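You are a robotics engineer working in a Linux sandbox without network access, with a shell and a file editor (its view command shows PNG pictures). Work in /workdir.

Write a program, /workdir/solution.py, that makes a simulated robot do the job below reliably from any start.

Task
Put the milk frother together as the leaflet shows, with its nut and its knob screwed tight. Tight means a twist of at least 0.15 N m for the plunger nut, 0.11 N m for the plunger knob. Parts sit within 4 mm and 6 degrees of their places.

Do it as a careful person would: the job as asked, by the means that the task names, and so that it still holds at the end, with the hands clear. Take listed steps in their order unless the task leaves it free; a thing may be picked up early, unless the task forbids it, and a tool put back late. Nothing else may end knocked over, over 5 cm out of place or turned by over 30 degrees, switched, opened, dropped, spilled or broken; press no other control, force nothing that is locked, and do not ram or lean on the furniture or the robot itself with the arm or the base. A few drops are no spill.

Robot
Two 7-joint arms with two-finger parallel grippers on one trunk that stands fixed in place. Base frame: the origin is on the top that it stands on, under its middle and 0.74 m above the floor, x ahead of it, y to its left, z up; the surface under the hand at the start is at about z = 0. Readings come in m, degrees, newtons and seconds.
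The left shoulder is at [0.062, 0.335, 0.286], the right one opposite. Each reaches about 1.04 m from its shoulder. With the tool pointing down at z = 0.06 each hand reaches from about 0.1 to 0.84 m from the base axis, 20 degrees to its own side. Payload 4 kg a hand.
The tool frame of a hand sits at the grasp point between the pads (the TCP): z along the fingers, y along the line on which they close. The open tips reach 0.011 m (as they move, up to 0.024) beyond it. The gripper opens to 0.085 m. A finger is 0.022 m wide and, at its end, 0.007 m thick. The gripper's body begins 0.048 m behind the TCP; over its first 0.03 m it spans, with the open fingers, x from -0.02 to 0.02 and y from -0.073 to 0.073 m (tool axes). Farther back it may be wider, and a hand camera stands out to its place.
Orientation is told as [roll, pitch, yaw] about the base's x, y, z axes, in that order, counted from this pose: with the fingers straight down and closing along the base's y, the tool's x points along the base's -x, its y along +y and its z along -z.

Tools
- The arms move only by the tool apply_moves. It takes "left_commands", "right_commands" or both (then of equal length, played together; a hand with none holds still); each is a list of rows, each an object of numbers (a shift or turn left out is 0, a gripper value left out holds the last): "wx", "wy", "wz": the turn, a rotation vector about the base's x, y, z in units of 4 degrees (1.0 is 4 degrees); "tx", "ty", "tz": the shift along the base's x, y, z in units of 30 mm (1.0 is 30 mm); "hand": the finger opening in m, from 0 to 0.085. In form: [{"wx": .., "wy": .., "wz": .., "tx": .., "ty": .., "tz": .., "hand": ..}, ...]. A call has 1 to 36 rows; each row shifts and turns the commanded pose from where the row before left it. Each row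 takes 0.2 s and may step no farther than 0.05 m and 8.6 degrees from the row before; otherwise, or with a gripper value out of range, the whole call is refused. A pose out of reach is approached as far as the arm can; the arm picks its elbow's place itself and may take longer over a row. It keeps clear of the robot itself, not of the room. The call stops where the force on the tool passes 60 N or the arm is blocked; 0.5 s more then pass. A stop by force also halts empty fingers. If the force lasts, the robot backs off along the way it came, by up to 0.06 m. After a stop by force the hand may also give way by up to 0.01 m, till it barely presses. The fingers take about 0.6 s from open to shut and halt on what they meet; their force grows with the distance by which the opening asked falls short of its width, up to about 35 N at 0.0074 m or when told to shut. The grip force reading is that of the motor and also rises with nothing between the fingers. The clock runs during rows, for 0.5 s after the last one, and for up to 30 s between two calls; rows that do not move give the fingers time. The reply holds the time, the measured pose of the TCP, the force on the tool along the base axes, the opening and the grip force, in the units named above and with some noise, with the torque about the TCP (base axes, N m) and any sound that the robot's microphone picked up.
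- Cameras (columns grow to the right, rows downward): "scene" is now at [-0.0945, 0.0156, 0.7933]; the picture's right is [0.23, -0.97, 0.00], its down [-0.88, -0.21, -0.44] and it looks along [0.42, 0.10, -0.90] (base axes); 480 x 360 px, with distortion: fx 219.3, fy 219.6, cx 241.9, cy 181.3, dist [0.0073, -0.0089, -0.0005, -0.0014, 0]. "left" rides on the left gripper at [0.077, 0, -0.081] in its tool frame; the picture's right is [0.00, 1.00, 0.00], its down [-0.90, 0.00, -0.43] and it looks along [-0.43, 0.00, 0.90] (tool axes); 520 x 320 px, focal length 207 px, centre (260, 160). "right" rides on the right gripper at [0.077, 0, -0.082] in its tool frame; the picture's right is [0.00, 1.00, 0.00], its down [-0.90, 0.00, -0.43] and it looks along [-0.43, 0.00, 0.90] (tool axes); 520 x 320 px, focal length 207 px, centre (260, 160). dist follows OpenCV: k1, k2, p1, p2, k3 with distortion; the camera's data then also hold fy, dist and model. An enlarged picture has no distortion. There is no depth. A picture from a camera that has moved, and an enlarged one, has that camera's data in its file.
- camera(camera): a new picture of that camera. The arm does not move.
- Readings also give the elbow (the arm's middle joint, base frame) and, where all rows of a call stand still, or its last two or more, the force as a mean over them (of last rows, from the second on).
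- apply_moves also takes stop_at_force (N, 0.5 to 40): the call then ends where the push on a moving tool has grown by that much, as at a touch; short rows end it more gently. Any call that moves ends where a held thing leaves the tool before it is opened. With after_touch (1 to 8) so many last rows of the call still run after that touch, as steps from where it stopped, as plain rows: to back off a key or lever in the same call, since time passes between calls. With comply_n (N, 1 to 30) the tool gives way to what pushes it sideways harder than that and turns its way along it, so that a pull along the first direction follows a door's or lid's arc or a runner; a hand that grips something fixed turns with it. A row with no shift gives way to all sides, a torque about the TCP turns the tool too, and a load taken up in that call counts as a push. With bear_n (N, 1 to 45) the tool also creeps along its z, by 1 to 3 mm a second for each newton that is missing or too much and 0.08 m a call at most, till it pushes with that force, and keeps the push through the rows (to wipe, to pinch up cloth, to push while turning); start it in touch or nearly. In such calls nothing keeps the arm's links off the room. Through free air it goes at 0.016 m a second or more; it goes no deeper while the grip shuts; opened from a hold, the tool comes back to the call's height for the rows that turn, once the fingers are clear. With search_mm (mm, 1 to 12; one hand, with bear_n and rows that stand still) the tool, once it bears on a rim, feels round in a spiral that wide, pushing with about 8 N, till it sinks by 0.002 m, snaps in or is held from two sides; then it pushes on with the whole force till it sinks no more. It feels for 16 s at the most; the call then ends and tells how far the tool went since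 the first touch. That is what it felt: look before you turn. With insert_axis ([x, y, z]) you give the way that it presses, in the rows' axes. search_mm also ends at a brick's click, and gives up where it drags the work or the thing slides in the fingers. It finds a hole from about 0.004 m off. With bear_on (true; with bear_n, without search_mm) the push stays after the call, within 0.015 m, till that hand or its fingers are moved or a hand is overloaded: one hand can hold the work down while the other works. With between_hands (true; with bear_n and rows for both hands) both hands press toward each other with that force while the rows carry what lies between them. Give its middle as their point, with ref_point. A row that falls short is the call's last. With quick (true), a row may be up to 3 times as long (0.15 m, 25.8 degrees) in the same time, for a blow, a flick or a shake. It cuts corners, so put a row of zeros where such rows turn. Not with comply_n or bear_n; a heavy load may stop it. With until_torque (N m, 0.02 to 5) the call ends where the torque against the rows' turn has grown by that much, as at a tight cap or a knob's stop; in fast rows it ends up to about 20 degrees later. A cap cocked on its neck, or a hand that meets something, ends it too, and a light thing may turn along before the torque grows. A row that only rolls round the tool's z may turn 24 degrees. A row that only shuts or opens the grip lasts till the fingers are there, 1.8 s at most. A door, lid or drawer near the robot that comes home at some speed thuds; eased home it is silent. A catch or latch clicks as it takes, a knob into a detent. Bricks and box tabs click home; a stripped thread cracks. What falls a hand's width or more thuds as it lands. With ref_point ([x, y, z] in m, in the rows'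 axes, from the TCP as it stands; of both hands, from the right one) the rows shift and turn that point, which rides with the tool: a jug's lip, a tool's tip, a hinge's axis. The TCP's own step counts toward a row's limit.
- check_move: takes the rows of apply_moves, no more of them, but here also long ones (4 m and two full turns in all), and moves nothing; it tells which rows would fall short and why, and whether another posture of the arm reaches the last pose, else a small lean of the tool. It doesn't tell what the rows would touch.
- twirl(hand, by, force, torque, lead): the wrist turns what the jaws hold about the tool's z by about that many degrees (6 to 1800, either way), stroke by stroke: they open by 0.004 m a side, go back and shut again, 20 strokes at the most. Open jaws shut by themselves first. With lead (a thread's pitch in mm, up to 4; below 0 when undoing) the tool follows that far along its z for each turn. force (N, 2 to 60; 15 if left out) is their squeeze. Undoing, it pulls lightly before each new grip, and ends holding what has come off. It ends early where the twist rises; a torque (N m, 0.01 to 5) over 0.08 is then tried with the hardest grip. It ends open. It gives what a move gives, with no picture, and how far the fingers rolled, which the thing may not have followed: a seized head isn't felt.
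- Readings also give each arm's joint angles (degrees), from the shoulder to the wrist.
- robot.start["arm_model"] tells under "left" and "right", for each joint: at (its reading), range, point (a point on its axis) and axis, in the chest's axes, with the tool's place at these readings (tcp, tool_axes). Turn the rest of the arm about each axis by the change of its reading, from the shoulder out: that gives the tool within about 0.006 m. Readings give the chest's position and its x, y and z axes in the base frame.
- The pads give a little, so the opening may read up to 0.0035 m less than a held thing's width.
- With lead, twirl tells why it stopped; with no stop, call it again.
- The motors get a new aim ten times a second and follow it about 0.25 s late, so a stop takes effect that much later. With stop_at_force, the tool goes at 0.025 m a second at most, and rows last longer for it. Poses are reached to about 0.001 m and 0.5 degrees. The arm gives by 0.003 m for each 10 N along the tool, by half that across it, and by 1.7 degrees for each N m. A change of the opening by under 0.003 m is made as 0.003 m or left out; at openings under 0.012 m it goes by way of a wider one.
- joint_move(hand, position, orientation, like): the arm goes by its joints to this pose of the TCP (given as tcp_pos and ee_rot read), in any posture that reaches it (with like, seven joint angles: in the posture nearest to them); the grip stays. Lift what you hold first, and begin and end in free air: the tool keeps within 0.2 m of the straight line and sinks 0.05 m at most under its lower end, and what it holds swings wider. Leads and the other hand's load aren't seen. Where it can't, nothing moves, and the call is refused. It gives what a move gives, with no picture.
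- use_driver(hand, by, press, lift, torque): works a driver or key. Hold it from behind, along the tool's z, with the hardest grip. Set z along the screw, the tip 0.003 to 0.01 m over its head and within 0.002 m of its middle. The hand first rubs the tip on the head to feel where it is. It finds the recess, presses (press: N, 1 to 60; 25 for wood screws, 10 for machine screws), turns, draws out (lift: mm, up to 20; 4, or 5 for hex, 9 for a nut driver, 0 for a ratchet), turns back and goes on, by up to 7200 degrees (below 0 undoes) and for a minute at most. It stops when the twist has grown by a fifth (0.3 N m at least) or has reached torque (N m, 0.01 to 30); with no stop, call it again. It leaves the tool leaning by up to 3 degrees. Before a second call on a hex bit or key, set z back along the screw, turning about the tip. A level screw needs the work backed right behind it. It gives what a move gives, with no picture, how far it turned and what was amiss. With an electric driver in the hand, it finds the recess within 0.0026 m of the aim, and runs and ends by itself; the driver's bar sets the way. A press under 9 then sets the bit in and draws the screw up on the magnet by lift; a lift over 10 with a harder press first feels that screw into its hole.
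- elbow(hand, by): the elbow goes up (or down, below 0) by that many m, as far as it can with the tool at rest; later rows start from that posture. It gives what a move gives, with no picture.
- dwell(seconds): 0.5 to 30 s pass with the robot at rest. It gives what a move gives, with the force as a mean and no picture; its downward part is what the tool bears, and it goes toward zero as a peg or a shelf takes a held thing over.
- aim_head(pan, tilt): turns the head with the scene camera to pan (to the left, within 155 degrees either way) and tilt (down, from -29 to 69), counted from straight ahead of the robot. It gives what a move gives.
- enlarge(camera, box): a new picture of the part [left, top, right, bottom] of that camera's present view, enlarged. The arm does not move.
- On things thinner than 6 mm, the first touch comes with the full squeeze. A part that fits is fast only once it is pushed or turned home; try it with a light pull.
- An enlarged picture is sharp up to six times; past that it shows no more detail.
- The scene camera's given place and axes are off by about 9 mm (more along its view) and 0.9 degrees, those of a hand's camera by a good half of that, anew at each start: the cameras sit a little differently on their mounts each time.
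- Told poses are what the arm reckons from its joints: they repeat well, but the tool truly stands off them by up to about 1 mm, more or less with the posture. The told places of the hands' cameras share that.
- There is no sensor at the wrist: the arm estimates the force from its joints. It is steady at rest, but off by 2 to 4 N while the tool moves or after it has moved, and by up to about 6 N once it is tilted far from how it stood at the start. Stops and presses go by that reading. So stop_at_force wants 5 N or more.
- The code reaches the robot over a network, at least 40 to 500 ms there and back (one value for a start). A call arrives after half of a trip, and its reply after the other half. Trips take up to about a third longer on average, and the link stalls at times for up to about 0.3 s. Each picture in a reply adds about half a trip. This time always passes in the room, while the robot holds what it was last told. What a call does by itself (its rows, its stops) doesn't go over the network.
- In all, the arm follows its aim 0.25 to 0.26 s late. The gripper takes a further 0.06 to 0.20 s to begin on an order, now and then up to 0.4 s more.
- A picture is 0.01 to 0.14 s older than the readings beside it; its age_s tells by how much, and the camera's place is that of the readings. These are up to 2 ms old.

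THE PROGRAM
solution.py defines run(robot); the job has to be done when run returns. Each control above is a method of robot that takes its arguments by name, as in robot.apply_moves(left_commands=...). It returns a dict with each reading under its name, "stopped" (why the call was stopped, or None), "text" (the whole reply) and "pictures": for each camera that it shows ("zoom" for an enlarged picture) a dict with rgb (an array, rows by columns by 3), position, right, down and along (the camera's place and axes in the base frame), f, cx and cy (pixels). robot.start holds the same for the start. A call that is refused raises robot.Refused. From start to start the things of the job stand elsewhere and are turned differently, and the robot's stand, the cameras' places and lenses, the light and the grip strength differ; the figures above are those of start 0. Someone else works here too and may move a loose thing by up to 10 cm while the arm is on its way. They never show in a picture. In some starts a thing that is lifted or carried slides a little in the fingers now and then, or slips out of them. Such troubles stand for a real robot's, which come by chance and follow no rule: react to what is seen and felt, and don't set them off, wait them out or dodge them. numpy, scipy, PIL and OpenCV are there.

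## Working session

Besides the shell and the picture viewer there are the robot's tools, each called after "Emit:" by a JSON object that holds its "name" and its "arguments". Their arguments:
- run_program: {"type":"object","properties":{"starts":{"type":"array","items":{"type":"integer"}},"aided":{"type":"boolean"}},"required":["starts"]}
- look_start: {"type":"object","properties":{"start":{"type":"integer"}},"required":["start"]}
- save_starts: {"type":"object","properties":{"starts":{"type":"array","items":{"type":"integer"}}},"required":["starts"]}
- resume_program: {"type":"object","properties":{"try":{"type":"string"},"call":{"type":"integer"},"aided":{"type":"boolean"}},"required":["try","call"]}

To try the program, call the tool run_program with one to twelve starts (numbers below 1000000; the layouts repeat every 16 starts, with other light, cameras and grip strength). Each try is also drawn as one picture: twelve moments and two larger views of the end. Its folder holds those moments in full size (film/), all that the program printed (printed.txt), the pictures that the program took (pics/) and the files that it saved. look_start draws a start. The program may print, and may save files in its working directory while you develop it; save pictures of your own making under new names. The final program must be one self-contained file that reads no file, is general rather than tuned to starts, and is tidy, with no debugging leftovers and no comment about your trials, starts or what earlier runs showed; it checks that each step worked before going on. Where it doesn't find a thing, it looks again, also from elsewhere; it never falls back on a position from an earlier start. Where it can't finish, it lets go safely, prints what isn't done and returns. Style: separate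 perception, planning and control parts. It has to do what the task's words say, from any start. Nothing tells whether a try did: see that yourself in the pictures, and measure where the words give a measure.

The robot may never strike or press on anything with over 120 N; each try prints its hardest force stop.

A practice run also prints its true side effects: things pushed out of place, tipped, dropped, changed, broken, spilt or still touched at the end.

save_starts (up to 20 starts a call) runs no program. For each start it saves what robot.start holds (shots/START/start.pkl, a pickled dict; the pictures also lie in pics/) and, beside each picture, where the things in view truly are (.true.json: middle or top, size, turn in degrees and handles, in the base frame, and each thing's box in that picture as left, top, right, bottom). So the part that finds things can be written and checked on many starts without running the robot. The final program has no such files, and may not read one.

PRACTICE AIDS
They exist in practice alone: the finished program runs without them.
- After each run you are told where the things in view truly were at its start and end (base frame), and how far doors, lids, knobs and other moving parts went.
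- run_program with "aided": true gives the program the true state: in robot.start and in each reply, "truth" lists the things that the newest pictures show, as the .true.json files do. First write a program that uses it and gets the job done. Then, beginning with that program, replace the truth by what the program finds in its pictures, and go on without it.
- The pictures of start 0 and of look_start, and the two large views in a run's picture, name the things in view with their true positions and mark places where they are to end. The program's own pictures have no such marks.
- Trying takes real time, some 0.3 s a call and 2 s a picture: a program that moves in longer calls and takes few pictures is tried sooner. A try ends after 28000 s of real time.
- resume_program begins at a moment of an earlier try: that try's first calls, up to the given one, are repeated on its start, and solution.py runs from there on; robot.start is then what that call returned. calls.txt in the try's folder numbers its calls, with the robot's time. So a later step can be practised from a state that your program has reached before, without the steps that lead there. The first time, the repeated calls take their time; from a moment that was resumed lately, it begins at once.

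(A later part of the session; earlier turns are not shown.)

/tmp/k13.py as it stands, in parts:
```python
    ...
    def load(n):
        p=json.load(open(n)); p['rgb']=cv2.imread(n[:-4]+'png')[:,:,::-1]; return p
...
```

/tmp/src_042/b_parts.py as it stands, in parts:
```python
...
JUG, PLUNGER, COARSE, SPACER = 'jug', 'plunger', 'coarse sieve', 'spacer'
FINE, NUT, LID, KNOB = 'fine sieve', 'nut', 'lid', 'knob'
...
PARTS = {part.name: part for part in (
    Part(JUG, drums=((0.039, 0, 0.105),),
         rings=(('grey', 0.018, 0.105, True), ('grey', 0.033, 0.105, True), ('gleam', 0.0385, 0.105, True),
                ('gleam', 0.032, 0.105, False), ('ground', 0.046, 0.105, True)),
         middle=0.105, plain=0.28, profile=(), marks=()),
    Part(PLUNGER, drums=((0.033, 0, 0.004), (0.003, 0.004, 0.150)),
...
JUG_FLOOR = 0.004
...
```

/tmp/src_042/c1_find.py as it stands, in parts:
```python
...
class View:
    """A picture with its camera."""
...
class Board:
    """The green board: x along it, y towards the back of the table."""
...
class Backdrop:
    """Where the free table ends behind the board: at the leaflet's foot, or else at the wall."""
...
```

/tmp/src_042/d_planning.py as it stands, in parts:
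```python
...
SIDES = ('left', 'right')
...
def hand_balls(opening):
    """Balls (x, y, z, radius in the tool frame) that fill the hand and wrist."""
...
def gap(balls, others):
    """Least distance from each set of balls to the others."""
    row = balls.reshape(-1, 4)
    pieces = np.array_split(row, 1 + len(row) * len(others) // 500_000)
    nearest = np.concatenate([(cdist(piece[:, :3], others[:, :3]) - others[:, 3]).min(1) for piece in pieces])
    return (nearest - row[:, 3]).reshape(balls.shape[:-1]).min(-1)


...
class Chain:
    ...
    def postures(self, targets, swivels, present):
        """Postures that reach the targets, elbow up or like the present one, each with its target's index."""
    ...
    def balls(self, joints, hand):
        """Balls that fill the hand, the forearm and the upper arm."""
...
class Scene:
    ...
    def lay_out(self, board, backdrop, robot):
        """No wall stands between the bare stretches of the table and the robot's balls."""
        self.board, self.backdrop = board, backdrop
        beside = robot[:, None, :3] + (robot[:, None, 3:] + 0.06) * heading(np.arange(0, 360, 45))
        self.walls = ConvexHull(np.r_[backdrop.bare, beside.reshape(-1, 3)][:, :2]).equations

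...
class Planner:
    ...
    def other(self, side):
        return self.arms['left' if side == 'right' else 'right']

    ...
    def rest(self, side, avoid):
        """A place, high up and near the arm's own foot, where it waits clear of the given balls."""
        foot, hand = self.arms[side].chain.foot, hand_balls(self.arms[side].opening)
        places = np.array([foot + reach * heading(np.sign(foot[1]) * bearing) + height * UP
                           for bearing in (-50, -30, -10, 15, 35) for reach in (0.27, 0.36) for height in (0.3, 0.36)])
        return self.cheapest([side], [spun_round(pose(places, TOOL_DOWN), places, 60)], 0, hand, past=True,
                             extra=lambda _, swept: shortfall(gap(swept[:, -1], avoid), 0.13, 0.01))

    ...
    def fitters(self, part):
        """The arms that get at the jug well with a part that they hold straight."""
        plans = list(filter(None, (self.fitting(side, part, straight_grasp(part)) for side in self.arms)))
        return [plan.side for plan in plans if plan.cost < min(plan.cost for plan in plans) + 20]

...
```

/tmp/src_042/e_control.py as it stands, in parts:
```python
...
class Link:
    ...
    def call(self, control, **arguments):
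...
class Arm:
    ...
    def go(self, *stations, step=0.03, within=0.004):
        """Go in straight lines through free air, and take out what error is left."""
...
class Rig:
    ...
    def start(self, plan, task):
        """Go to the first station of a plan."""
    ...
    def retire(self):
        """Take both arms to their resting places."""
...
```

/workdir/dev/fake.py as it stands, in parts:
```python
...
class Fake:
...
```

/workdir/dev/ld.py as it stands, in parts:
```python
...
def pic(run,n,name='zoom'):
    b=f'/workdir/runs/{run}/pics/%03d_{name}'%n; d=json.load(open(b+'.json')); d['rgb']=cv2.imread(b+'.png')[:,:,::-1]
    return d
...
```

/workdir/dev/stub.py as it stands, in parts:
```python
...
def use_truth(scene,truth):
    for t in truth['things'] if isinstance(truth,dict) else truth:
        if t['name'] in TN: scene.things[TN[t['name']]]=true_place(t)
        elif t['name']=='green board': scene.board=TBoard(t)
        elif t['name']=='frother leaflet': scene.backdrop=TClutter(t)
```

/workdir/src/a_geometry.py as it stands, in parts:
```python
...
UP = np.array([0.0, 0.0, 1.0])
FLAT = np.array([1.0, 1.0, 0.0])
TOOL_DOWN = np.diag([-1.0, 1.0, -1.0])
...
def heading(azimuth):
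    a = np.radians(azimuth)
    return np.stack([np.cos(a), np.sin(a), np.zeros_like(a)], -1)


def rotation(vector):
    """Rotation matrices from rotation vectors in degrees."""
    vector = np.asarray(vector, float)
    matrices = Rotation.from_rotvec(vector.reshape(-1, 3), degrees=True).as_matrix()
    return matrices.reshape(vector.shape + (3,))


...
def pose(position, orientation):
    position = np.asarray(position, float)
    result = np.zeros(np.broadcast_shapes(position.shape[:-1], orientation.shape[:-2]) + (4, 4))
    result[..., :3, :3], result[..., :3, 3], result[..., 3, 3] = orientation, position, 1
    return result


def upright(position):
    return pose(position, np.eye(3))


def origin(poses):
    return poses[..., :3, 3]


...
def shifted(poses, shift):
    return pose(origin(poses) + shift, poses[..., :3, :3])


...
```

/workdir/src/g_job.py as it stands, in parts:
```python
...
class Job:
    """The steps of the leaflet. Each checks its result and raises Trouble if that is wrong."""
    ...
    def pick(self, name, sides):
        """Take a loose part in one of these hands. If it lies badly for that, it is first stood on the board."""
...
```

Emit:
{"name": "run_program", "arguments": {"starts": [334,335,336,337,338,339,340,341,342,343,344,345]}}

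```text
start 334: the program ran to its end; ended at 1110 s after 614 calls; force stops 0; side effects: none; picture: runs/042_start334/film.png
truly, at the start (base frame, m): frother jug middle [0.32, 0.142, 0.063], turned 169.0 degrees; plunger middle [0.425, 0.258, 0.085], turned -35.0 degrees; coarse sieve middle [0.488, 0.368, 0.006], turned -140.0 degrees; fine sieve middle [0.336, 0.289, 0.016], turned 71.0 degrees; sieve spacer middle [0.15, -0.018, 0.016], turned -168.0 degrees; frother lid middle [0.244, 0.015, 0.024], turned -126.0 degrees; plunger nut middle [0.212, -0.067, 0.017], turned -168.0 degrees; plunger knob middle [0.156, 0.04, 0.023], turned 50.0 degrees; frother leaflet middle [0.515, -0.016, 0.133], turned -143.0 degrees; green board middle [0.284, 0.153, 0.005], turned -126.0 degrees
truly, at the end (base frame, m): frother jug middle [0.321, 0.146, 0.063], turned 160.0 degrees; plunger middle [0.329, 0.164, 0.089], turned -2.0 degrees; coarse sieve middle [0.328, 0.165, 0.023], turned -126.0 degrees; fine sieve middle [0.328, 0.164, 0.045], turned 147.0 degrees; frother lid middle [0.328, 0.164, 0.121], turned -170.0 degrees; plunger knob middle [0.329, 0.164, 0.166], turned -123.0 degrees; green board middle [0.285, 0.153, 0.005], turned -126.0 degrees; frother leaflet middle [0.515, -0.016, 0.133], turned -143.0 degrees
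Trying to put the coarse sieve on the rod: the left arm was stopped: stopped in row 5 (left hand): the held thing left the tool; the commanded pose is now the measured one
Trying to put the coarse sieve on the rod: the left arm was stopped: stopped in row 6 (left hand): the held thing left the tool; the commanded pose is now the measured one
The frother is put together.

start 335: the program ran to its end; ended at 1024 s after 527 calls; force stops 0; side effects: none; picture: runs/042_start335/film.png
truly, at the start (base frame, m): frother jug middle [0.329, 0.135, 0.063], turned -135.0 degrees; plunger middle [0.419, 0.179, 0.085], turned -135.0 degrees; coarse sieve middle [0.483, 0.243, 0.016], turned -135.0 degrees; fine sieve middle [0.453, 0.346, 0.014], turned 124.0 degrees; sieve spacer middle [0.288, 0.217, 0.016], turned 2.0 degrees; frother lid middle [0.237, -0.033, 0.024], turned 41.0 degrees; plunger nut middle [0.214, 0.069, 0.017], turned 26.0 degrees; plunger knob middle [0.296, 0.042, 0.023], turned -83.0 degrees; frother leaflet middle [0.498, -0.013, 0.133], turned -132.0 degrees; green board middle [0.315, 0.148, 0.005], turned -135.0 degrees
truly, at the end (base frame, m): frother jug middle [0.332, 0.139, 0.063], turned -156.0 degrees; plunger middle [0.325, 0.156, 0.089], turned -106.0 degrees; coarse sieve middle [0.325, 0.156, 0.023], turned -129.0 degrees; fine sieve middle [0.325, 0.156, 0.045], turned 94.0 degrees; sieve spacer middle [0.325, 0.157, 0.034], turned 5.0 degrees; frother lid middle [0.325, 0.156, 0.121], turned 47.0 degrees; plunger knob middle [0.325, 0.156, 0.166], turned 42.0 degrees; green board middle [0.316, 0.149, 0.005], turned -135.0 degrees; frother leaflet middle [0.498, -0.013, 0.133], turned -132.0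 degrees
The frother is put together.

start 336: the program ran to its end; ended at 1246 s after 585 calls; force stops 0; side effects: none; picture: runs/042_start336/film.png
truly, at the start (base frame, m): frother jug middle [0.329, 0.206, 0.063], turned -135.0 degrees; plunger middle [0.379, 0.293, 0.085], turned 24.0 degrees; coarse sieve middle [0.483, 0.313, 0.016], turned -135.0 degrees; fine sieve middle [0.393, 0.421, 0.016], turned -129.0 degrees; sieve spacer middle [0.528, 0.252, 0.008], turned -124.0 degrees; frother lid middle [0.182, 0.036, 0.024], turned 24.0 degrees; plunger nut middle [0.411, 0.156, 0.013], turned -89.0 degrees; plunger knob middle [0.078, 0.059, 0.013], turned -72.0 degrees; frother leaflet middle [0.523, 0.076, 0.133], turned -134.0 degrees; green board middle [0.315, 0.219, 0.005], turned -135.0 degrees
truly, at the end (base frame, m): frother jug middle [0.33, 0.207, 0.063], turned -142.0 degrees; plunger middle [0.319, 0.223, 0.089], turned -50.0 degrees; coarse sieve middle [0.319, 0.223, 0.023], turned -166.0 degrees; fine sieve middle [0.319, 0.224, 0.045], turned 134.0 degrees; sieve spacer middle [0.319, 0.224, 0.034], turned 89.0 degrees; frother lid middle [0.319, 0.223, 0.121], turned 32.0 degrees; plunger nut middle [0.319, 0.223, 0.058], turned -158.0 degrees; plunger knob middle [0.319, 0.223, 0.166], turned 177.0 degrees; green board middle [0.316, 0.219, 0.005], turned -135.0 degrees; frother leaflet middle [0.523, 0.076, 0.133], turned -134.0 degrees
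The frother is put together.

start 337: the program ran to its end; ended at 1077 s after 604 calls; force stops 0; side effects: none; picture: runs/042_start337/film.png
truly, at the start (base frame, m): frother jug middle [0.237, 0.028, 0.063], turned -90.0 degrees; plunger middle [0.27, 0.123, 0.085], turned -90.0 degrees; coarse sieve middle [0.27, 0.213, 0.016], turned -90.0 degrees; fine sieve middle [0.217, 0.342, 0.006], turned -129.0 degrees; sieve spacer middle [0.352, 0.041, 0.006], turned 83.0 degrees; frother lid middle [0.289, -0.207, 0.023], turned -51.0 degrees; plunger nut middle [0.153, -0.113, 0.017], turned -35.0 degrees; plunger knob middle [0.186, -0.258, 0.013], turned -11.0 degrees; frother leaflet middle [0.502, 0.059, 0.133], turned -93.0 degrees; green board middle [0.218, 0.028, 0.005], turned -90.0 degrees
truly, at the end (base frame, m): frother jug middle [0.239, 0.026, 0.063], turned -95.0 degrees; plunger middle [0.222, 0.028, 0.089], turned -154.0 degrees; sieve spacer middle [0.222, 0.027, 0.034], turned 3.0 degrees; frother lid middle [0.221, 0.027, 0.121], turned -86.0 degrees; plunger knob middle [0.222, 0.028, 0.166], turned -127.0 degrees; green board middle [0.218, 0.028, 0.005], turned -90.0 degrees; frother leaflet middle [0.502, 0.059, 0.133], turned -93.0 degrees
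Trying to put the plunger into the jug: the left arm was stopped: stopped in row 5 (left hand): the held thing left the tool; the commanded pose is now the measured one
Trying to put the coarse sieve on the rod: the hand missed the coarse sieve
The frother is put together.

start 338: the program ran to its end; ended at 1288 s after 688 calls; force stops 0; side effects: none; picture: runs/042_start338/film.png
truly, at the start (base frame, m): frother jug middle [0.304, 0.152, 0.063], turned -150.0 degrees; plunger middle [0.416, 0.194, 0.085], turned 49.0 degrees; coarse sieve middle [0.483, 0.243, 0.016], turned -135.0 degrees; fine sieve middle [0.42, 0.373, 0.015], turned 53.0 degrees; sieve spacer middle [0.346, 0.228, 0.016], turned -67.0 degrees; frother lid middle [0.2, -0.033, 0.024], turned 63.0 degrees; plunger nut middle [0.378, 0.272, 0.017], turned -89.0 degrees; plunger knob middle [0.115, 0.058, 0.023], turned -8.0 degrees; frother leaflet middle [0.511, -0.008, 0.133], turned -136.0 degrees; green board middle [0.315, 0.148, 0.005], turned -135.0 degrees
truly, at the end (base frame, m): frother jug middle [0.302, 0.155, 0.063], turned -157.0 degrees; plunger middle [0.294, 0.173, 0.089], turned 124.0 degrees; coarse sieve middle [0.295, 0.174, 0.023], turned -144.0 degrees; fine sieve middle [0.294, 0.174, 0.045], turned -10.0 degrees; sieve spacer middle [0.295, 0.173, 0.034], turned -43.0 degrees; frother lid middle [0.295, 0.173, 0.121], turned 96.0 degrees; plunger nut middle [0.294, 0.173, 0.058], turned -97.0 degrees; plunger knob middle [0.294, 0.173, 0.166], turned 166.0 degrees; green board middle [0.315, 0.149, 0.005], turned -135.0 degrees; frother leaflet middle [0.511, -0.008, 0.133], turned -136.0 degrees
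Trying to put the fine sieve on the rod: the left arm was stopped: stopped in row 21 (left hand): the held thing left the tool; the commanded pose is now the measured one
Trying to put the fine sieve on the rod: the hand missed the fine sieve
Trying to put the fine sieve on the rod: the left arm was stopped: stopped (left hand): the held thing left the tool; the commanded pose is now the measured one
The frother is put together.

start 339: the program ran to its end; ended at 1076 s after 532 calls; force stops 0; side effects: none; picture: runs/042_start339/film.png
truly, at the start (base frame, m): frother jug middle [0.308, 0.12, 0.063], turned 43.0 degrees; plunger middle [0.406, 0.19, 0.085], turned -132.0 degrees; coarse sieve middle [0.465, 0.257, 0.016], turned -132.0 degrees; fine sieve middle [0.165, 0.107, 0.016], turned -105.0 degrees; sieve spacer middle [0.341, 0.215, 0.016], turned -146.0 degrees; frother lid middle [0.176, -0.063, 0.02], turned 15.0 degrees; plunger nut middle [0.225, 0.171, 0.017], turned -79.0 degrees; plunger knob middle [0.248, 0.051, 0.023], turned 113.0 degrees; frother leaflet middle [0.509, 0.004, 0.133], turned -131.0 degrees; green board middle [0.304, 0.153, 0.005], turned -132.0 degrees
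truly, at the end (base frame, m): frother jug middle [0.313, 0.121, 0.063], turned 34.0 degrees; plunger middle [0.325, 0.106, 0.089], turned -71.0 degrees; coarse sieve middle [0.324, 0.106, 0.023], turned -159.0 degrees; sieve spacer middle [0.325, 0.106, 0.034], turned -165.0 degrees; frother lid middle [0.325, 0.105, 0.121], turned 97.0 degrees; plunger knob middle [0.325, 0.106, 0.166], turned -107.0 degrees; green board middle [0.304, 0.154, 0.005], turned -132.0 degrees; frother leaflet middle [0.509, 0.004, 0.133], turned -131.0 degrees
The frother is put together.

start 340: the program ran to its end; ended at 998 s after 531 calls; force stops 0; side effects: none; picture: runs/042_start340/film.png
truly, at the start (base frame, m): frother jug middle [0.329, 0.135, 0.063], turned -135.0 degrees; plunger middle [0.419, 0.179, 0.085], turned -135.0 degrees; coarse sieve middle [0.483, 0.243, 0.016], turned -135.0 degrees; fine sieve middle [0.437, 0.322, 0.016], turned 56.0 degrees; sieve spacer middle [0.365, 0.294, 0.016], turned 131.0 degrees; frother lid middle [0.275, 0.032, 0.024], turned -101.0 degrees; plunger nut middle [0.24, -0.062, 0.017], turned -123.0 degrees; plunger knob middle [0.137, -0.082, 0.013], turned 140.0 degrees; frother leaflet middle [0.514, -0.048, 0.133], turned -141.0 degrees; green board middle [0.315, 0.148, 0.005], turned -135.0 degrees
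truly, at the end (base frame, m): frother jug middle [0.329, 0.136, 0.063], turned -149.0 degrees; plunger middle [0.32, 0.153, 0.089], turned -3.0 degrees; coarse sieve middle [0.32, 0.153, 0.023], turned -27.0 degrees; fine sieve middle [0.321, 0.152, 0.045], turned 162.0 degrees; sieve spacer middle [0.321, 0.152, 0.034], turned -86.0 degrees; frother lid middle [0.32, 0.152, 0.121], turned -127.0 degrees; plunger knob middle [0.32, 0.153, 0.166], turned -78.0 degrees; green board middle [0.316, 0.149, 0.005], turned -135.0 degrees; frother leaflet middle [0.514, -0.048, 0.133], turned -141.0 degrees
The frother is put together.

start 341: the program ran to its end; ended at 986 s after 563 calls; force stops 0; side effects: none; picture: runs/042_start341/film.png
truly, at the start (base frame, m): frother jug middle [0.329, 0.135, 0.063], turned -135.0 degrees; plunger middle [0.419, 0.179, 0.085], turned -135.0 degrees; coarse sieve middle [0.494, 0.228, 0.016], turned -38.0 degrees; fine sieve middle [0.441, 0.334, 0.016], turned 14.0 degrees; sieve spacer middle [0.158, -0.087, 0.006], turned 65.0 degrees; frother lid middle [0.284, 0.047, 0.024], turned 132.0 degrees; plunger nut middle [0.196, -0.056, 0.017], turned 93.0 degrees; plunger knob middle [0.221, -0.007, 0.023], turned -142.0 degrees; frother leaflet middle [0.507, -0.033, 0.133], turned -142.0 degrees; green board middle [0.315, 0.148, 0.005], turned -135.0 degrees
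truly, at the end (base frame, m): frother jug middle [0.33, 0.135, 0.063], turned -142.0 degrees; plunger middle [0.32, 0.149, 0.089], turned 86.0 degrees; coarse sieve middle [0.32, 0.149, 0.023], turned 157.0 degrees; fine sieve middle [0.32, 0.149, 0.045], turned -117.0 degrees; sieve spacer middle [0.32, 0.149, 0.034], turned -47.0 degrees; frother lid middle [0.319, 0.15, 0.121], turned 170.0 degrees; plunger nut middle [0.32, 0.149, 0.058], turned -66.0 degrees; plunger knob middle [0.32, 0.149, 0.166], turned 8.0 degrees; green board middle [0.316, 0.149, 0.005], turned -135.0 degrees; frother leaflet middle [0.507, -0.033, 0.133], turned -142.0 degrees
Trying to put the coarse sieve on the rod: the hand missed the coarse sieve
Trying to put the plunger back into the jug: the left arm was stopped: stopped in row 5 (left hand): the held thing left the tool; the commanded pose is now the measured one
The frother is put together.

start 342: the program ran to its end; ended at 962 s after 531 calls; force stops 0; side effects: none; picture: runs/042_start342/film.png
truly, at the start (base frame, m): frother jug middle [0.27, 0.176, 0.063], turned -77.0 degrees; plunger middle [0.32, 0.273, 0.085], turned -90.0 degrees; coarse sieve middle [0.354, 0.382, 0.016], turned 93.0 degrees; fine sieve middle [0.185, 0.39, 0.016], turned -14.0 degrees; frother lid middle [0.316, 0.043, 0.024], turned -90.0 degrees; plunger nut middle [0.241, 0.009, 0.017], turned -153.0 degrees; plunger knob middle [0.194, -0.094, 0.013], turned -97.0 degrees; frother leaflet middle [0.515, 0.189, 0.133], turned -91.0 degrees; green board middle [0.268, 0.178, 0.005], turned -90.0 degrees
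truly, at the end (base frame, m): frother jug middle [0.266, 0.166, 0.063], turned -92.0 degrees; plunger middle [0.248, 0.167, 0.089], turned 23.0 degrees; coarse sieve middle [0.248, 0.166, 0.023], turned -176.0 degrees; frother lid middle [0.247, 0.167, 0.121], turned -76.0 degrees; plunger knob middle [0.248, 0.167, 0.166], turned 134.0 degrees; green board middle [0.268, 0.178, 0.005], turned -90.0 degrees; frother leaflet middle [0.515, 0.189, 0.133], turned -91.0 degrees
Trying to screw the nut tight: the right arm was stopped: stopped in row 5 (right hand): the held thing left the tool; the commanded pose is now the measured one
The frother is put together.

start 343: the program ran to its end; ended at 1000 s after 532 calls; force stops 0; side effects: none; picture: runs/042_start343/film.png
truly, at the start (base frame, m): frother jug middle [0.223, 0.015, 0.063], turned -70.0 degrees; plunger middle [0.27, 0.123, 0.085], turned -90.0 degrees; coarse sieve middle [0.27, 0.213, 0.016], turned -90.0 degrees; fine sieve middle [0.151, 0.26, 0.015], turned 77.0 degrees; frother lid middle [0.252, -0.185, 0.024], turned 34.0 degrees; plunger nut middle [0.198, -0.075, 0.017], turned 85.0 degrees; plunger knob middle [0.134, -0.169, 0.023], turned 83.0 degrees; frother leaflet middle [0.486, 0.051, 0.133], turned -87.0 degrees; green board middle [0.218, 0.028, 0.005], turned -90.0 degrees
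truly, at the end (base frame, m): frother jug middle [0.221, 0.011, 0.063], turned -77.0 degrees; plunger middle [0.202, 0.005, 0.089], turned -178.0 degrees; coarse sieve middle [0.202, 0.005, 0.023], turned -148.0 degrees; frother lid middle [0.201, 0.006, 0.121], turned 44.0 degrees; plunger knob middle [0.202, 0.005, 0.166], turned 91.0 degrees; green board middle [0.218, 0.028, 0.005], turned -90.0 degrees; frother leaflet middle [0.486, 0.051, 0.133], turned -87.0 degrees; purple t-shirt middle [0.416, -0.724, 0.027], its own corners (two of the hem, then the upper outer ends) [[0.385, -0.741, 0.005], [0.413, -0.745, 0.001], [0.477, -0.813, 0.001], [0.394, -0.628, 0.002]], the middle of its top edge [0.461, -0.712, 0.003], 22% lying open
The frother is put together.

start 344: the program ran to its end; ended at 1110 s after 540 calls; force stops 0; side effects: none; picture: runs/042_start344/film.png
truly, at the start (base frame, m): frother jug middle [0.329, 0.135, 0.063], turned -135.0 degrees; plunger middle [0.419, 0.179, 0.085], turned -135.0 degrees; coarse sieve middle [0.483, 0.243, 0.016], turned -135.0 degrees; fine sieve middle [0.373, 0.331, 0.016], turned -163.0 degrees; sieve spacer middle [0.158, 0.006, 0.016], turned -11.0 degrees; frother lid middle [0.281, -0.007, 0.024], turned 137.0 degrees; plunger nut middle [0.142, -0.092, 0.007], turned 25.0 degrees; plunger knob middle [0.219, -0.128, 0.013], turned 50.0 degrees; frother leaflet middle [0.502, -0.015, 0.133], turned -137.0 degrees; green board middle [0.315, 0.148, 0.005], turned -135.0 degrees
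truly, at the end (base frame, m): frother jug middle [0.327, 0.13, 0.063], turned -143.0 degrees; plunger middle [0.316, 0.144, 0.089], turned 80.0 degrees; coarse sieve middle [0.316, 0.143, 0.023], turned 55.0 degrees; fine sieve middle [0.316, 0.143, 0.045], turned 12.0 degrees; frother lid middle [0.315, 0.144, 0.121], turned 115.0 degrees; plunger knob middle [0.316, 0.144, 0.166], turned -104.0 degrees; green board middle [0.316, 0.149, 0.005], turned -135.0 degrees; frother leaflet middle [0.502, -0.015, 0.133], turned -137.0 degrees
Trying to put the nut on the rod: the hand missed the nut
The frother is put together.

start 345: the program ran to its end; ended at 411 s after 221 calls; force stops 0; side effects: none; picture: runs/042_start345/film.png
truly, at the start (base frame, m): frother jug middle [0.324, 0.115, 0.063], turned -133.0 degrees; plunger middle [0.409, 0.17, 0.085], turned -9.0 degrees; coarse sieve middle [0.617, 0.272, 0.006], turned -42.0 degrees; fine sieve middle [0.482, 0.329, 0.012], turned -118.0 degrees; sieve spacer middle [0.302, -0.029, 0.006], turned -42.0 degrees; frother lid middle [0.254, 0.019, 0.024], turned -135.0 degrees; plunger nut middle [0.167, -0.056, 0.013], turned 132.0 degrees; plunger knob middle [0.216, 0.162, 0.023], turned 20.0 degrees; frother leaflet middle [0.505, -0.006, 0.133], turned -135.0 degrees; green board middle [0.315, 0.148, 0.005], turned -135.0 degrees
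truly, at the end (base frame, m): frother jug middle [0.324, 0.115, 0.063], turned -133.0 degrees; plunger middle [0.311, 0.127, 0.089], turned 19.0 degrees; coarse sieve middle [0.31, 0.128, 0.024], turned -37.0 degrees; fine sieve middle [0.311, 0.127, 0.046], turned 156.0 degrees; sieve spacer middle [0.31, 0.128, 0.035], turned -37.0 degrees; frother lid middle [0.254, 0.019, 0.024], turned -135.0 degrees; plunger nut middle [0.159, -0.186, 0.007], turned -58.0 degrees; plunger knob middle [0.216, 0.162, 0.023], turned 20.0 degrees; frother leaflet middle [0.505, -0.006, 0.133], turned -135.0 degrees; green board middle [0.315, 0.148, 0.005], turned -135.0 degrees
Trying to put the coarse sieve on the rod: the left arm was stopped: stopped in row 11 (left hand): the held thing left the tool; the commanded pose is now the measured one
Trying to put the nut on the rod: the left arm was stopped: stopped in row 10 (left hand): the held thing left the tool; the commanded pose is now the measured one
Trying to put the nut on the rod: no way was found to reach the nut
Trying to put the nut on the rod: no way was found to reach the nut
Trying to put the nut on the rod: no way was found to reach the nut
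Trying to put the nut on the rod: no way was found to reach the nut
Trying to put the nut on the rod: no way was found to reach the nut
Trying to put the nut on the rod: no way was found to reach the nut
Trying to put the nut on the rod: no way was found to reach the nut
Not done: put the nut on the rod; screw the nut tight; put the plunger back into the jug; put the lid on; screw the knob on tight
```

```bash
cd /workdir; tail -45 runs/042_start345/calls.txt; ls runs/042_start345; cat dev/stub.py; cat dev/trace.py | head -80
```

```text
177 324.4 s enlarge
178 329.2 s apply_moves
179 334.2 s joint_move
180 335.2 s apply_moves
181 335.4 s enlarge
182 338.1 s apply_moves
183 338.3 s enlarge
184 342.9 s apply_moves
185 345.7 s joint_move
186 350.2 s joint_move
187 351.1 s apply_moves
188 351.4 s enlarge
189 353.9 s apply_moves
190 354.1 s enlarge
191 358.9 s apply_moves
192 360.1 s apply_moves
193 361.2 s apply_moves
194 363.1 s apply_moves
195 364.9 s apply_moves
196 367.5 s apply_moves
197 368.6 s apply_moves
198 370.1 s apply_moves
199 373.9 s joint_move
200 374.1 s enlarge
201 374.6 s enlarge
202 375.1 s enlarge
203 376.5 s apply_moves
204 378.6 s joint_move
205 379.1 s enlarge
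206 379.9 s enlarge
207 381.1 s enlarge
208 384.1 s apply_moves
209 385.4 s apply_moves
210 388.4 s apply_moves
211 389.7 s apply_moves
212 392.5 s apply_moves
213 393.8 s apply_moves
214 396.9 s apply_moves
215 398.2 s apply_moves
216 401.4 s apply_moves
217 402.8 s apply_moves
218 405.9 s apply_moves
219 407.3 s apply_moves
220 410.0 s apply_moves
221 411.3 s apply_moves
calls.txt
film
film.png
pics
printed.txt
solution.py
import pickle
np.set_printoptions(precision=4,suppress=True,linewidth=160)
TN={'frother jug':JUG,'plunger':PLUNGER,'coarse sieve':COARSE,'fine sieve':FINE,'sieve spacer':SPACER,'frother lid':LID,'plunger nut':NUT,'plunger knob':KNOB}
class TBoard:
    def __init__(s,t): s.place=pose(np.array(t['centre'])*FLAT,rotation(t['yaw']*UP)); s.half_size=np.array([.23,.105])
    outside=Board.outside
    def corners(s,margin): return carry(s.place,[(a*(.23+margin),b*(.105+margin),0) for a in(-1,1) for b in(-1,1)])
class TClutter:
    def __init__(s,t): s.place=pose(np.array(t['centre'])*FLAT,rotation(t['yaw']*UP))
    def depth(s,P):
        l=(P[...,:3]-origin(s.place))@s.place[:3,:2]; return -outside_box(np.abs(l-[0,.2])-[.21,.2965])
def true_place(t):
    n=TN[t['name']]; c=np.array(t['centre'],float)
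    if n==JUG: return pose(c-.019*heading(t['yaw']+90.)-.0525*UP,rotation((t['yaw']+90)*UP))
    return pose(c-max(d[2] for d in PARTS[n].drums)/2*UP,np.eye(3))
def use_truth(scene,truth):
    for t in truth['things'] if isinstance(truth,dict) else truth:
        if t['name'] in TN: scene.things[TN[t['name']]]=true_place(t)
        elif t['name']=='green board': scene.board=TBoard(t)
        elif t['name']=='frother leaflet': scene.backdrop=TClutter(t)


# ---- development trace (never part of the final program)
import time as _time, traceback as _tb, pickle as _pickle
np.set_printoptions(precision=4, suppress=True, linewidth=200)
_TN = {'frother jug': JUG, 'plunger': PLUNGER, 'coarse sieve': COARSE, 'fine sieve': FINE, 'sieve spacer': SPACER,
       'frother lid': LID, 'plunger nut': NUT, 'plunger knob': KNOB}
_S = dict(n=0, t=0.0, depth=0, truth={}, f=None, pics=[], link=None, seen=set())


def _log(*a):
    if _S['f'] is None:
        _S['f'] = open('trace.txt', 'w')
    print('%4d %6.1f ' % (_S['n'], _S['t']) + '  ' * _S['depth'] + ' '.join(str(x) for x in a), file=_S['f'], flush=True)


def _pose(T):
    return '%s tilt %.1f' % ((origin(T) * 1000).round(1), angle(T[:3, 2], UP))


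def _brief(x):
    if isinstance(x, View):
        return '.'
    if isinstance(x, np.ndarray):
        return _pose(x) if x.shape == (4, 4) else str((x * 1000).round(1)) if x.shape == (3,) else 'array%s' % (x.shape,)
    if isinstance(x, (float, np.floating)):
        return '%.4g' % x
    if isinstance(x, (tuple, list)):
        return '(' + ', '.join(_brief(y) for y in x) + ')'
    if isinstance(x, Arm):
        return x.side
    if isinstance(x, Part):
        return 'rod end' if x is ROD_END else x.name
    if isinstance(x, Plan):
        return 'Plan(%s %.0f %s%s)' % (x.side, x.cost, x.joints.round(), '' if x.via is None else ' via')
    if isinstance(x, (str, bool, int, np.bool_)) or x is None:
        return str(x)
    return '.'


_call = Link.call


def _traced_call(self, control, **k):
    r = _call(self, control, **k)
    _S['n'] += 1
    _S['t'] = r.get('time', _S['t'])
    _S['link'] = self
    tr = r.get('truth')
    if tr:
        for t in (tr['things'] if isinstance(tr, dict) else tr):
            if 'yaw' not in t or 'centre' not in t:
                continue
            old = _S['truth'].get(t['name'])
            _S['truth'][t['name']] = t
            if old is None or length(np.array(old['centre']) - t['centre']) > 0.0015 or abs(old['yaw'] - t['yaw']) > 1.5:
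                _log('      * truth', t['name'], t['centre'], t['yaw'], t['size'])
    if r.get('stopped') or r.get('sound') or 'sound' in r.get('text', '').lower():
        side = next((s for s in SIDES if s + '_commands' in k), k.get('hand', 'left'))
        _log('   ! stopped:', r.get('stopped'), '| z %.4f' % r[side + '_tcp_pos'][2], 'F', r[side + '_wrist_force'],
             [l for l in r['text'].split('\n') if 'sound' in l.lower()])
    return r


Link.call = _traced_call


def _wrap(cls, name, quiet=False):
    f = getattr(cls, name)

    def g(self, *a, **k):
        if not quiet:
            _log('>', name, *[_brief(x) for x in a])
        _S['depth'] += 1
        t0 = _time.process_time()
        try:
            r = f(self, *a, **k)
        except Trouble as e:
            _log('TROUBLE', e)
            raise
```

View /workdir/runs/042_start345/film.png

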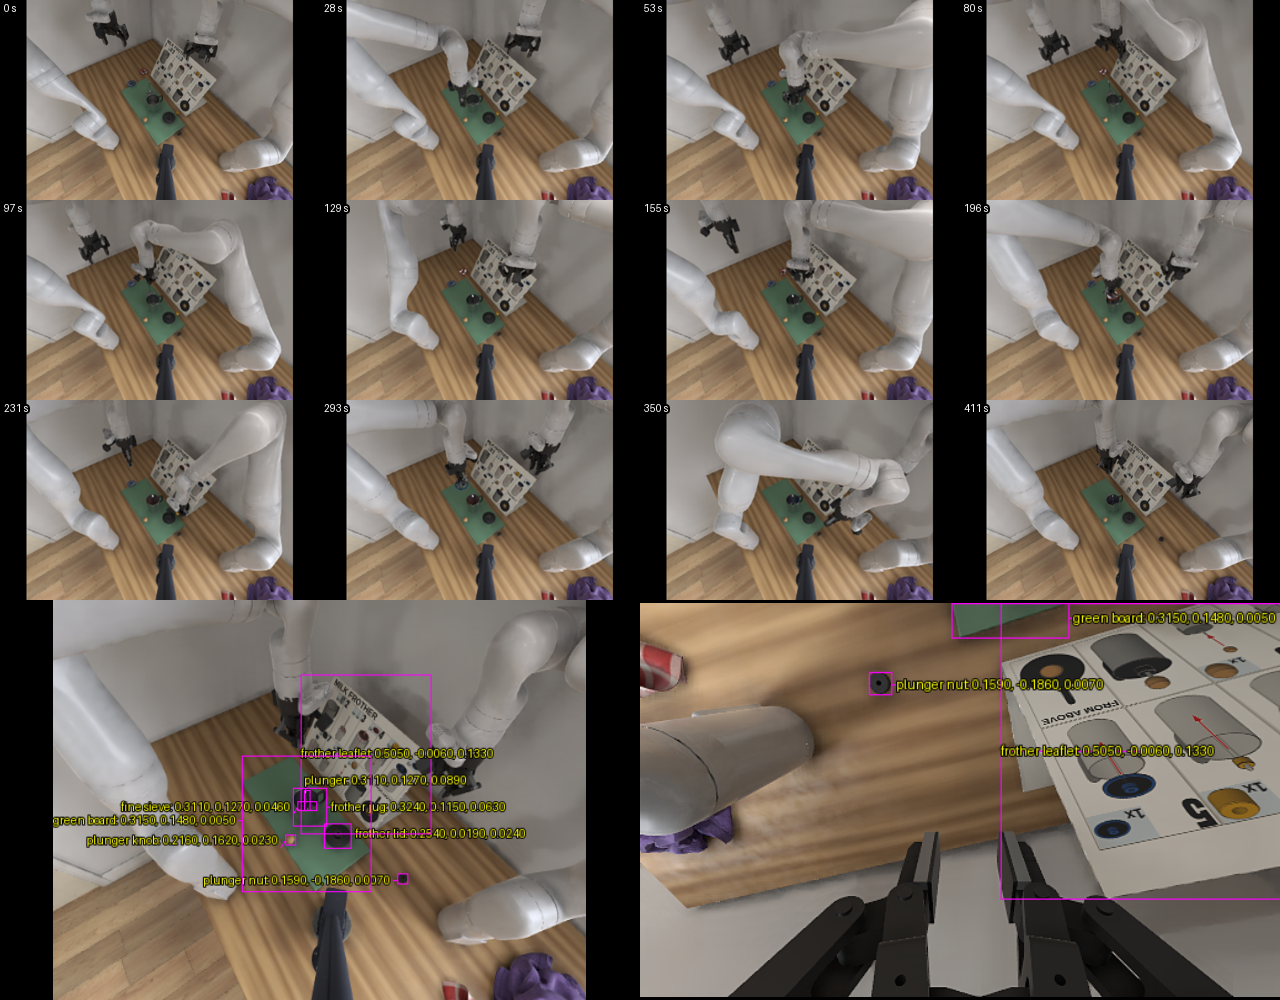

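```bash
cd /workdir; cat dev/plan_test.py; ls shots | tr '\n' ' '; ls runs/042_start345/pics | tail -5; cat runs/042_start345/pics/$(ls runs/042_start345/pics | grep json | tail -1)
```

```text
exec(open('/workdir/dev/ld.py').read())
sys.path.insert(0,'/workdir/dev'); import fake
HEAD={int(n.split('start')[1])%16:[r for r in rec if r['cam']=='scene'][0]['picture'] for n,rec in recs()}
for k in sys.argv[1:]:
    F=fake.Fake(k); rig=Rig(F); sc=rig.scene; P=rig.planner; use_truth(sc,F.start['truth']); t=time.time(); out=[]
    try:
        for a in rig.arms.values(): a.go(shifted(a.pose,(.36-origin(a.pose)[2])*UP))
        v=View(HEAD.get(int(k),F.start['pictures']['scene'])); b=Board(v); tb=sc.board.place; sc.lay_out(b,Backdrop(v,b),np.r_[[(*a.chain.foot,.13) for a in rig.arms.values()],rig.balls()])
        sc.board.place=sc.backdrop.place=shifted(b.place,origin(tb)-origin(b.place))
        for s in rig.arms:
            p=P.calibration(s); a=rig.begin(p,'cal'); a.go(*p.stations); out.append('cal %.0f'%p.cost)
        for n in (PLUNGER,COARSE,SPACER,FINE,NUT,LOADED,LID,KNOB):
            if n==LOADED:
                t0=time.time(); sd,spot=P.workplace(sc.things[PLUNGER]); p=P.pick([sd],LOADED,sc.things[PLUNGER]); a=rig.begin(p,'out'); g=np.linalg.inv(p.stations[-1])@sc.things.pop(PLUNGER)
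                p2=P.set_down(a.side,PARTS[LOADED],g,spot[None]); rig.begin(p2,'down'); sc.things[LOADED]=upright(spot)
                top,w=P.two_hands(spot); S=rig.begin(w,'side'); T=rig.start(P.twirl(top.side,spot,True),'top'); S.go(*w.stations[1:]); S.go(w.stations[0])
                out.append('\n     nut: spot %s out %.0f down %.0f top %s %.0f side %.0f %s cpu %.0f\n    '%(((spot-origin(sc.board.place))[:2]@sc.board.place[:2,:2]).round(2),p.cost,p2.cost,top.side,top.cost,w.cost,w.joints.round(),time.time()-t0))
            if n not in sc.things: out.append(n+' unseen'); continue
            fs=P.fitters(PARTS[n]); p=P.pick(fs,n,sc.things[n]) or (out.append('OTHER') or P.pick(SIDES,n,sc.things[n])); a=rig.begin(p,n); g=np.linalg.inv(p.stations[-1])@sc.things.pop(n)
            if n==KNOB:
                q=P.set_down(a.side,PARTS[n],g@pose(0*UP,rotation([0,70,0])),P.free_spots(.18)[:12:2]); out.append('(down %s)'%(q and '%.0f'%q.cost))
            q=P.fitting(a.side,PARTS[n],g); rig.begin(q,'fit '+n)
            out.append('%s %s %.0f/%.0f%s'%(n[:6],a.side[0],p.cost,q.cost,' lean %.0f'%angle(g[:3,2],-UP) if angle(g[:3,2],-UP)>1 else ''))
            if n in(PLUNGER,LOADED): sc.things[PLUNGER]=upright(origin(sc.things[JUG])+JUG_FLOOR*UP)
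    except Trouble as e: out.append('TROUBLE '+str(e))
    print(k,' | '.join(out),'cpu %.0f'%(time.time()-t),'t',round(F.t),'MB',__import__('resource').getrusage(0).ru_maxrss>>10,flush=True)
0 1 10 1000 1001 1002 1003 1004 1005 1006 1007 1008 1009 1010 1011 1012 1013 1014 1015 1016 1017 1018 1019 11 12 13 14 15 2 200 201 202 203 204 205 206 207 208 209 210 211 212 213 214 215 216 217 218 219 3 4 5 6 7 8 9 241_zoom.png
242_zoom.json
242_zoom.png
243_zoom.json
243_zoom.png
{"position": [-0.0871, 0.0124, 0.7991], "right": [0.1672, -0.9859, 0.0], "down": [-0.848, -0.1438, -0.5101], "along": [0.5029, 0.0853, -0.8601], "f": 629.6, "cx": 167.7, "cy": -7.3, "age_s": 0.025}
```

Emit:
{"name": "save_starts", "arguments": {"starts": [345]}}

```text
shots/345: start.pkl, pics/000_scene.true.json, pics/000_right.true.json, pics/000_left.true.json
```

```bash
cd /workdir; cat > /tmp/r1.py <<'E'
exec(open('/workdir/dev/ld.py').read())
sys.path.insert(0,'/workdir/dev'); import fake
k='345'
F=fake.Fake(k); job=Job(F); rig=job.rig; sc=rig.scene; P=rig.planner; use_truth(sc,F.start['truth'])
for a in rig.arms.values(): a.go(shifted(a.pose,(.36-origin(a.pose)[2])*UP))
v=View(pic('042_start345',int(sorted(glob.glob('/workdir/runs/042_start345/pics/*_zoom.json'))[0].split('/')[-1][:3]))); b=Board(v); sc.lay_out(b,Backdrop(v,b),np.r_[[(*a.chain.foot,.13) for a in rig.arms.values()],rig.balls()])
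for n in (COARSE,FINE,SPACER): sc.things.pop(n,None)
sc.things[PLUNGER]=upright(origin(sc.things[JUG])+JUG_FLOOR*UP)
rig.retire(); print(P.fitters(PARTS[NUT]))
for xy in ((.159,-.186),(.159,-.22),(.19,-.2),(.2,-.26),(.12,-.17),(.1,.17),(.17,.24)):
    pl=upright(np.r_[xy,0]); sc.things[NUT]=pl; out=[]
    for s in SIDES:
        t=time.time(); p=P.pick([s],NUT,pl)
        if p is None: out.append(s+' none'); continue
        o=P.other(s); r=P.rest(o.side,p.swept)
        out.append('%s %.0f gap %.3f rest %s (%.1fs)'%(s,p.cost,gap(o.balls(),p.swept),r and '%.0f gap %.3f'%(r.cost,gap(o.chain.balls(r.joints,hand_balls(o.opening)),p.swept)),time.time()-t))
    print(xy,out,flush=True)
E
time timeout 100 python /tmp/r1.py
```

```text
['left', 'right']
(0.159, -0.186) ['left 22 gap -0.040 rest 17 gap 0.039 (0.8s)', 'right 19 gap 0.221 rest 3 gap 0.221 (0.9s)']
(0.159, -0.22) ['left 28 gap 0.005 rest 20 gap 0.027 (0.9s)', 'right 21 gap 0.222 rest 3 gap 0.222 (0.8s)']
(0.19, -0.2) ['left 20 gap 0.023 rest 15 gap 0.039 (0.7s)', 'right 18 gap 0.220 rest 3 gap 0.221 (0.8s)']
(0.2, -0.26) ['left 26 gap -0.015 rest 23 gap 0.018 (0.9s)', 'right 21 gap 0.240 rest 3 gap 0.240 (0.6s)']
(0.12, -0.17) ['left 18 gap 0.088 rest 2 gap 0.088 (0.7s)', 'right 19 gap 0.215 rest 3 gap 0.215 (0.7s)']
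(0.1, 0.17) ['left 19 gap 0.145 rest 0 gap 0.145 (0.6s)', 'right 11 gap 0.111 rest 3 gap 0.111 (0.7s)']
(0.17, 0.24) ['left 20 gap 0.249 rest 0 gap 0.249 (1.0s)', 'right 23 gap 0.021 rest 7 gap 0.084 (0.8s)']
real	0m13.179s
user	0m12.908s
sys	0m0.313s
```

```bash
cd /workdir; sed -n 1,60p dev/fake.py; python - <<'E'
import json,glob,numpy as np
for f in sorted(glob.glob('/workdir/runs/042_start345/pics/*_zoom.json'))[-8:]:
    d=json.load(open(f)); print(f[-14:],d['position'],d['right'],d['along'])
E
```

```text
"""kinematic stand-in robot for dry runs: python dev/fake.py START"""
import sys,json,pickle,time,numpy as np,importlib.util
sp=importlib.util.spec_from_file_location('sol','/workdir/solution.py'); S=importlib.util.module_from_spec(sp); sp.loader.exec_module(S)
class Fake:
    class Refused(Exception): pass
    def __init__(s,k):
        s.start=pickle.load(open(f'/workdir/shots/{k}/start.pkl','rb')); T={}
        for c in('scene','left','right'): T.update({t['name']:t for t in json.load(open(f'/workdir/shots/{k}/pics/000_{c}.true.json'))['things']})
        s.start['truth']=list(T.values()); s.ch={h:S.Chain(s.start,h) for h in('left','right')}; s.q={h:np.array(s.start[h+'_joint angles']) for h in s.ch}; s.t=0; s.o={h:.085 for h in s.ch}
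    def rep(s):
        d={'stopped':None,'time':round(s.t,1),'truth':s.start['truth'],'pictures':{'zoom':s.start['pictures']['left']}}
        for h in s.q:
            T=s.ch[h].forward(s.q[h])[0]
            d.update({h+'_tcp_pos':T[:3,3],h+'_ee_rot':S.Rotation.from_matrix(T[:3,:3]@S.TOOL_DOWN).as_euler('xyz',degrees=True),h+'_joint angles':s.q[h].round(1),h+'_opening':s.o[h],h+'_grip_force':0,h+'_wrist_force':[0,0,0],h+'_torque':[0,0,0]})
        return d
    def apply_moves(s,**k):
        for h in s.q:
            if h+'_commands' in k:
                T=s.ch[h].forward(s.q[h])[0]; n=len(k[h+'_commands'])
                for w in k[h+'_commands']:
                    T=S.pose(T[:3,3]+.03*np.array([w.get(a,0) for a in('tx','ty','tz')]),S.rotation(4.*np.array([w.get(a,0) for a in('wx','wy','wz')]))@T[:3,:3]); s.o[h]=w.get('hand',s.o[h])
                    s.q[h],ok=s.ch[h].inverse(T,s.q[h],6)
                    if not ok or s.ch[h].slack(s.q[h])<0: print('!!! LIMIT',h,s.q[h].round())
        s.t+=.2*n+.8; return s.rep()
    def joint_move(s,hand,position,orientation,like): s.t+=np.abs(like-s.q[hand]).max()/17+1; s.q[hand]=np.array(like); return s.rep()
    def __getattr__(s,n): return lambda **k:s.rep()
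if __name__=='__main__':
    for k in sys.argv[1:]:
        t=time.time(); print('=== start',k); S.run(Fake(k)); print('cpu',time.time()-t)
/223_zoom.json [0.1076, -0.1549, 0.3018] [-0.7283, 0.6702, 0.1426] [0.3357, 0.5305, -0.7784]
/225_zoom.json [0.1062, -0.154, 0.1739] [-0.7235, 0.676, 0.14] [0.3406, 0.5259, -0.7794]
/236_zoom.json [0.3254, 0.0723, 0.3553] [-0.8635, 0.5045, 0.0042] [0.2144, 0.3743, -0.9022]
/237_zoom.json [0.3254, 0.0722, 0.3551] [-0.8633, 0.5047, 0.0047] [0.2142, 0.3747, -0.902]
/238_zoom.json [0.3254, 0.0722, 0.3551] [-0.8633, 0.5047, 0.0047] [0.2142, 0.3747, -0.902]
/241_zoom.json [-0.0871, 0.0124, 0.7991] [0.1672, -0.9859, 0.0] [0.5029, 0.0853, -0.8601]
/242_zoom.json [-0.0871, 0.0124, 0.7991] [0.1672, -0.9859, 0.0] [0.5029, 0.0853, -0.8601]
/243_zoom.json [-0.0871, 0.0124, 0.7991] [0.1672, -0.9859, 0.0] [0.5029, 0.0853, -0.8601]
```

```bash
cd /workdir; cat > /tmp/r2.py <<'E'
exec(open('/tmp/r1.py').read().split('rig.retire()')[0])
rng=np.random.default_rng(int(sys.argv[1]))
def put(side,b,r,h,roll):
    ch=rig.arms[side].chain; p=ch.foot+r*heading(np.sign(ch.foot[1])*b)+h*UP
    q,_=ch.postures(pose(p,rotation(roll*UP)@TOOL_DOWN)[None],(0,),np.zeros(7)); q=q[q[:,5]>0]
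    if len(q): F.q[side]=q[0]; F.o[side]=.05; rig.link.call('dwell')
for i in range(9):
    put('left',-30,.36,.3,rng.choice(np.arange(0,360,60))); put('right',rng.choice([-10,15]),.36,.3,rng.choice(np.arange(0,360,60)))
    pl=upright(np.r_[.159,-.186,0]+rng.normal(0,.012,3)*FLAT); sc.things[NUT]=pl; fs=P.fitters(PARTS[NUT]); out=[fs]
    for s in SIDES:
        p=P.pick([s],NUT,pl)
        if p is None: out.append(s+' none'); continue
        o=P.other(s); r=P.rest(o.side,p.swept)
        out.append('%s %.0f via %d gap %.3f rest %s'%(s,p.cost,p.via is not None,gap(o.balls(),p.swept),r and '%.0f'%r.cost))
    print(origin(pl)[:2],out,flush=True)
E
(timeout 60 python /tmp/r2.py 1 > /tmp/r2a.txt 2>&1 &); timeout 60 python /tmp/r2.py 2; sleep 1; cat /tmp/r2a.txt
```

```text
[ 0.154  -0.2153] [['left', 'right'], 'left 9 via 0 gap 0.070 rest None', 'right 35 via 1 gap 0.100 rest 1']
[ 0.1551 -0.1767] [['left'], 'left 11 via 0 gap 0.076 rest None', 'right none']
[ 0.1553 -0.1899] [['left'], 'left 13 via 0 gap 0.088 rest None', 'right none']
[ 0.1578 -0.1795] [['left'], 'left 7 via 0 gap 0.103 rest None', 'right none']
[ 0.1691 -0.1837] [['left', 'right'], 'left 10 via 0 gap 0.060 rest None', 'right 32 via 1 gap 0.096 rest 1']
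[ 0.1469 -0.1766] [['left'], 'left 12 via 0 gap 0.094 rest None', 'right none']
[ 0.1409 -0.1759] [['left'], 'left 8 via 0 gap 0.108 rest None', 'right none']
[ 0.1677 -0.1835] [['left'], 'left 10 via 0 gap 0.100 rest None', 'right none']
[ 0.1454 -0.1911] [['left'], 'left 9 via 0 gap 0.099 rest None', 'right none']
[ 0.163  -0.2016] [['left'], 'left 11 via 0 gap 0.101 rest None', 'right none']
[ 0.1526 -0.179 ] [['left'], 'left 6 via 0 gap 0.117 rest None', 'right none']
[ 0.1656 -0.1948] [['left', 'right'], 'left 12 via 0 gap -0.010 rest None', 'right 29 via 1 gap 0.080 rest 2']
[ 0.1662 -0.1855] [['left', 'right'], 'left 6 via 0 gap 0.074 rest None', 'right 32 via 1 gap 0.098 rest 1']
[ 0.1591 -0.1893] [['left', 'right'], 'left 6 via 0 gap 0.087 rest None', 'right 27 via 1 gap 0.048 rest 1']
[ 0.1265 -0.2087] [['left', 'right'], 'left 24 via 0 gap 0.080 rest None', 'right 29 via 1 gap 0.046 rest 1']
[ 0.1616 -0.1606] [['left', 'right'], 'left 3 via 0 gap 0.066 rest None', 'right 25 via 1 gap 0.073 rest 1']
[ 0.1835 -0.1782] [['left', 'right'], 'left 5 via 0 gap 0.059 rest None', 'right 25 via 1 gap 0.059 rest 2']
[ 0.161  -0.1847] [['left'], 'left 6 via 0 gap 0.113 rest None', 'right none']
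```

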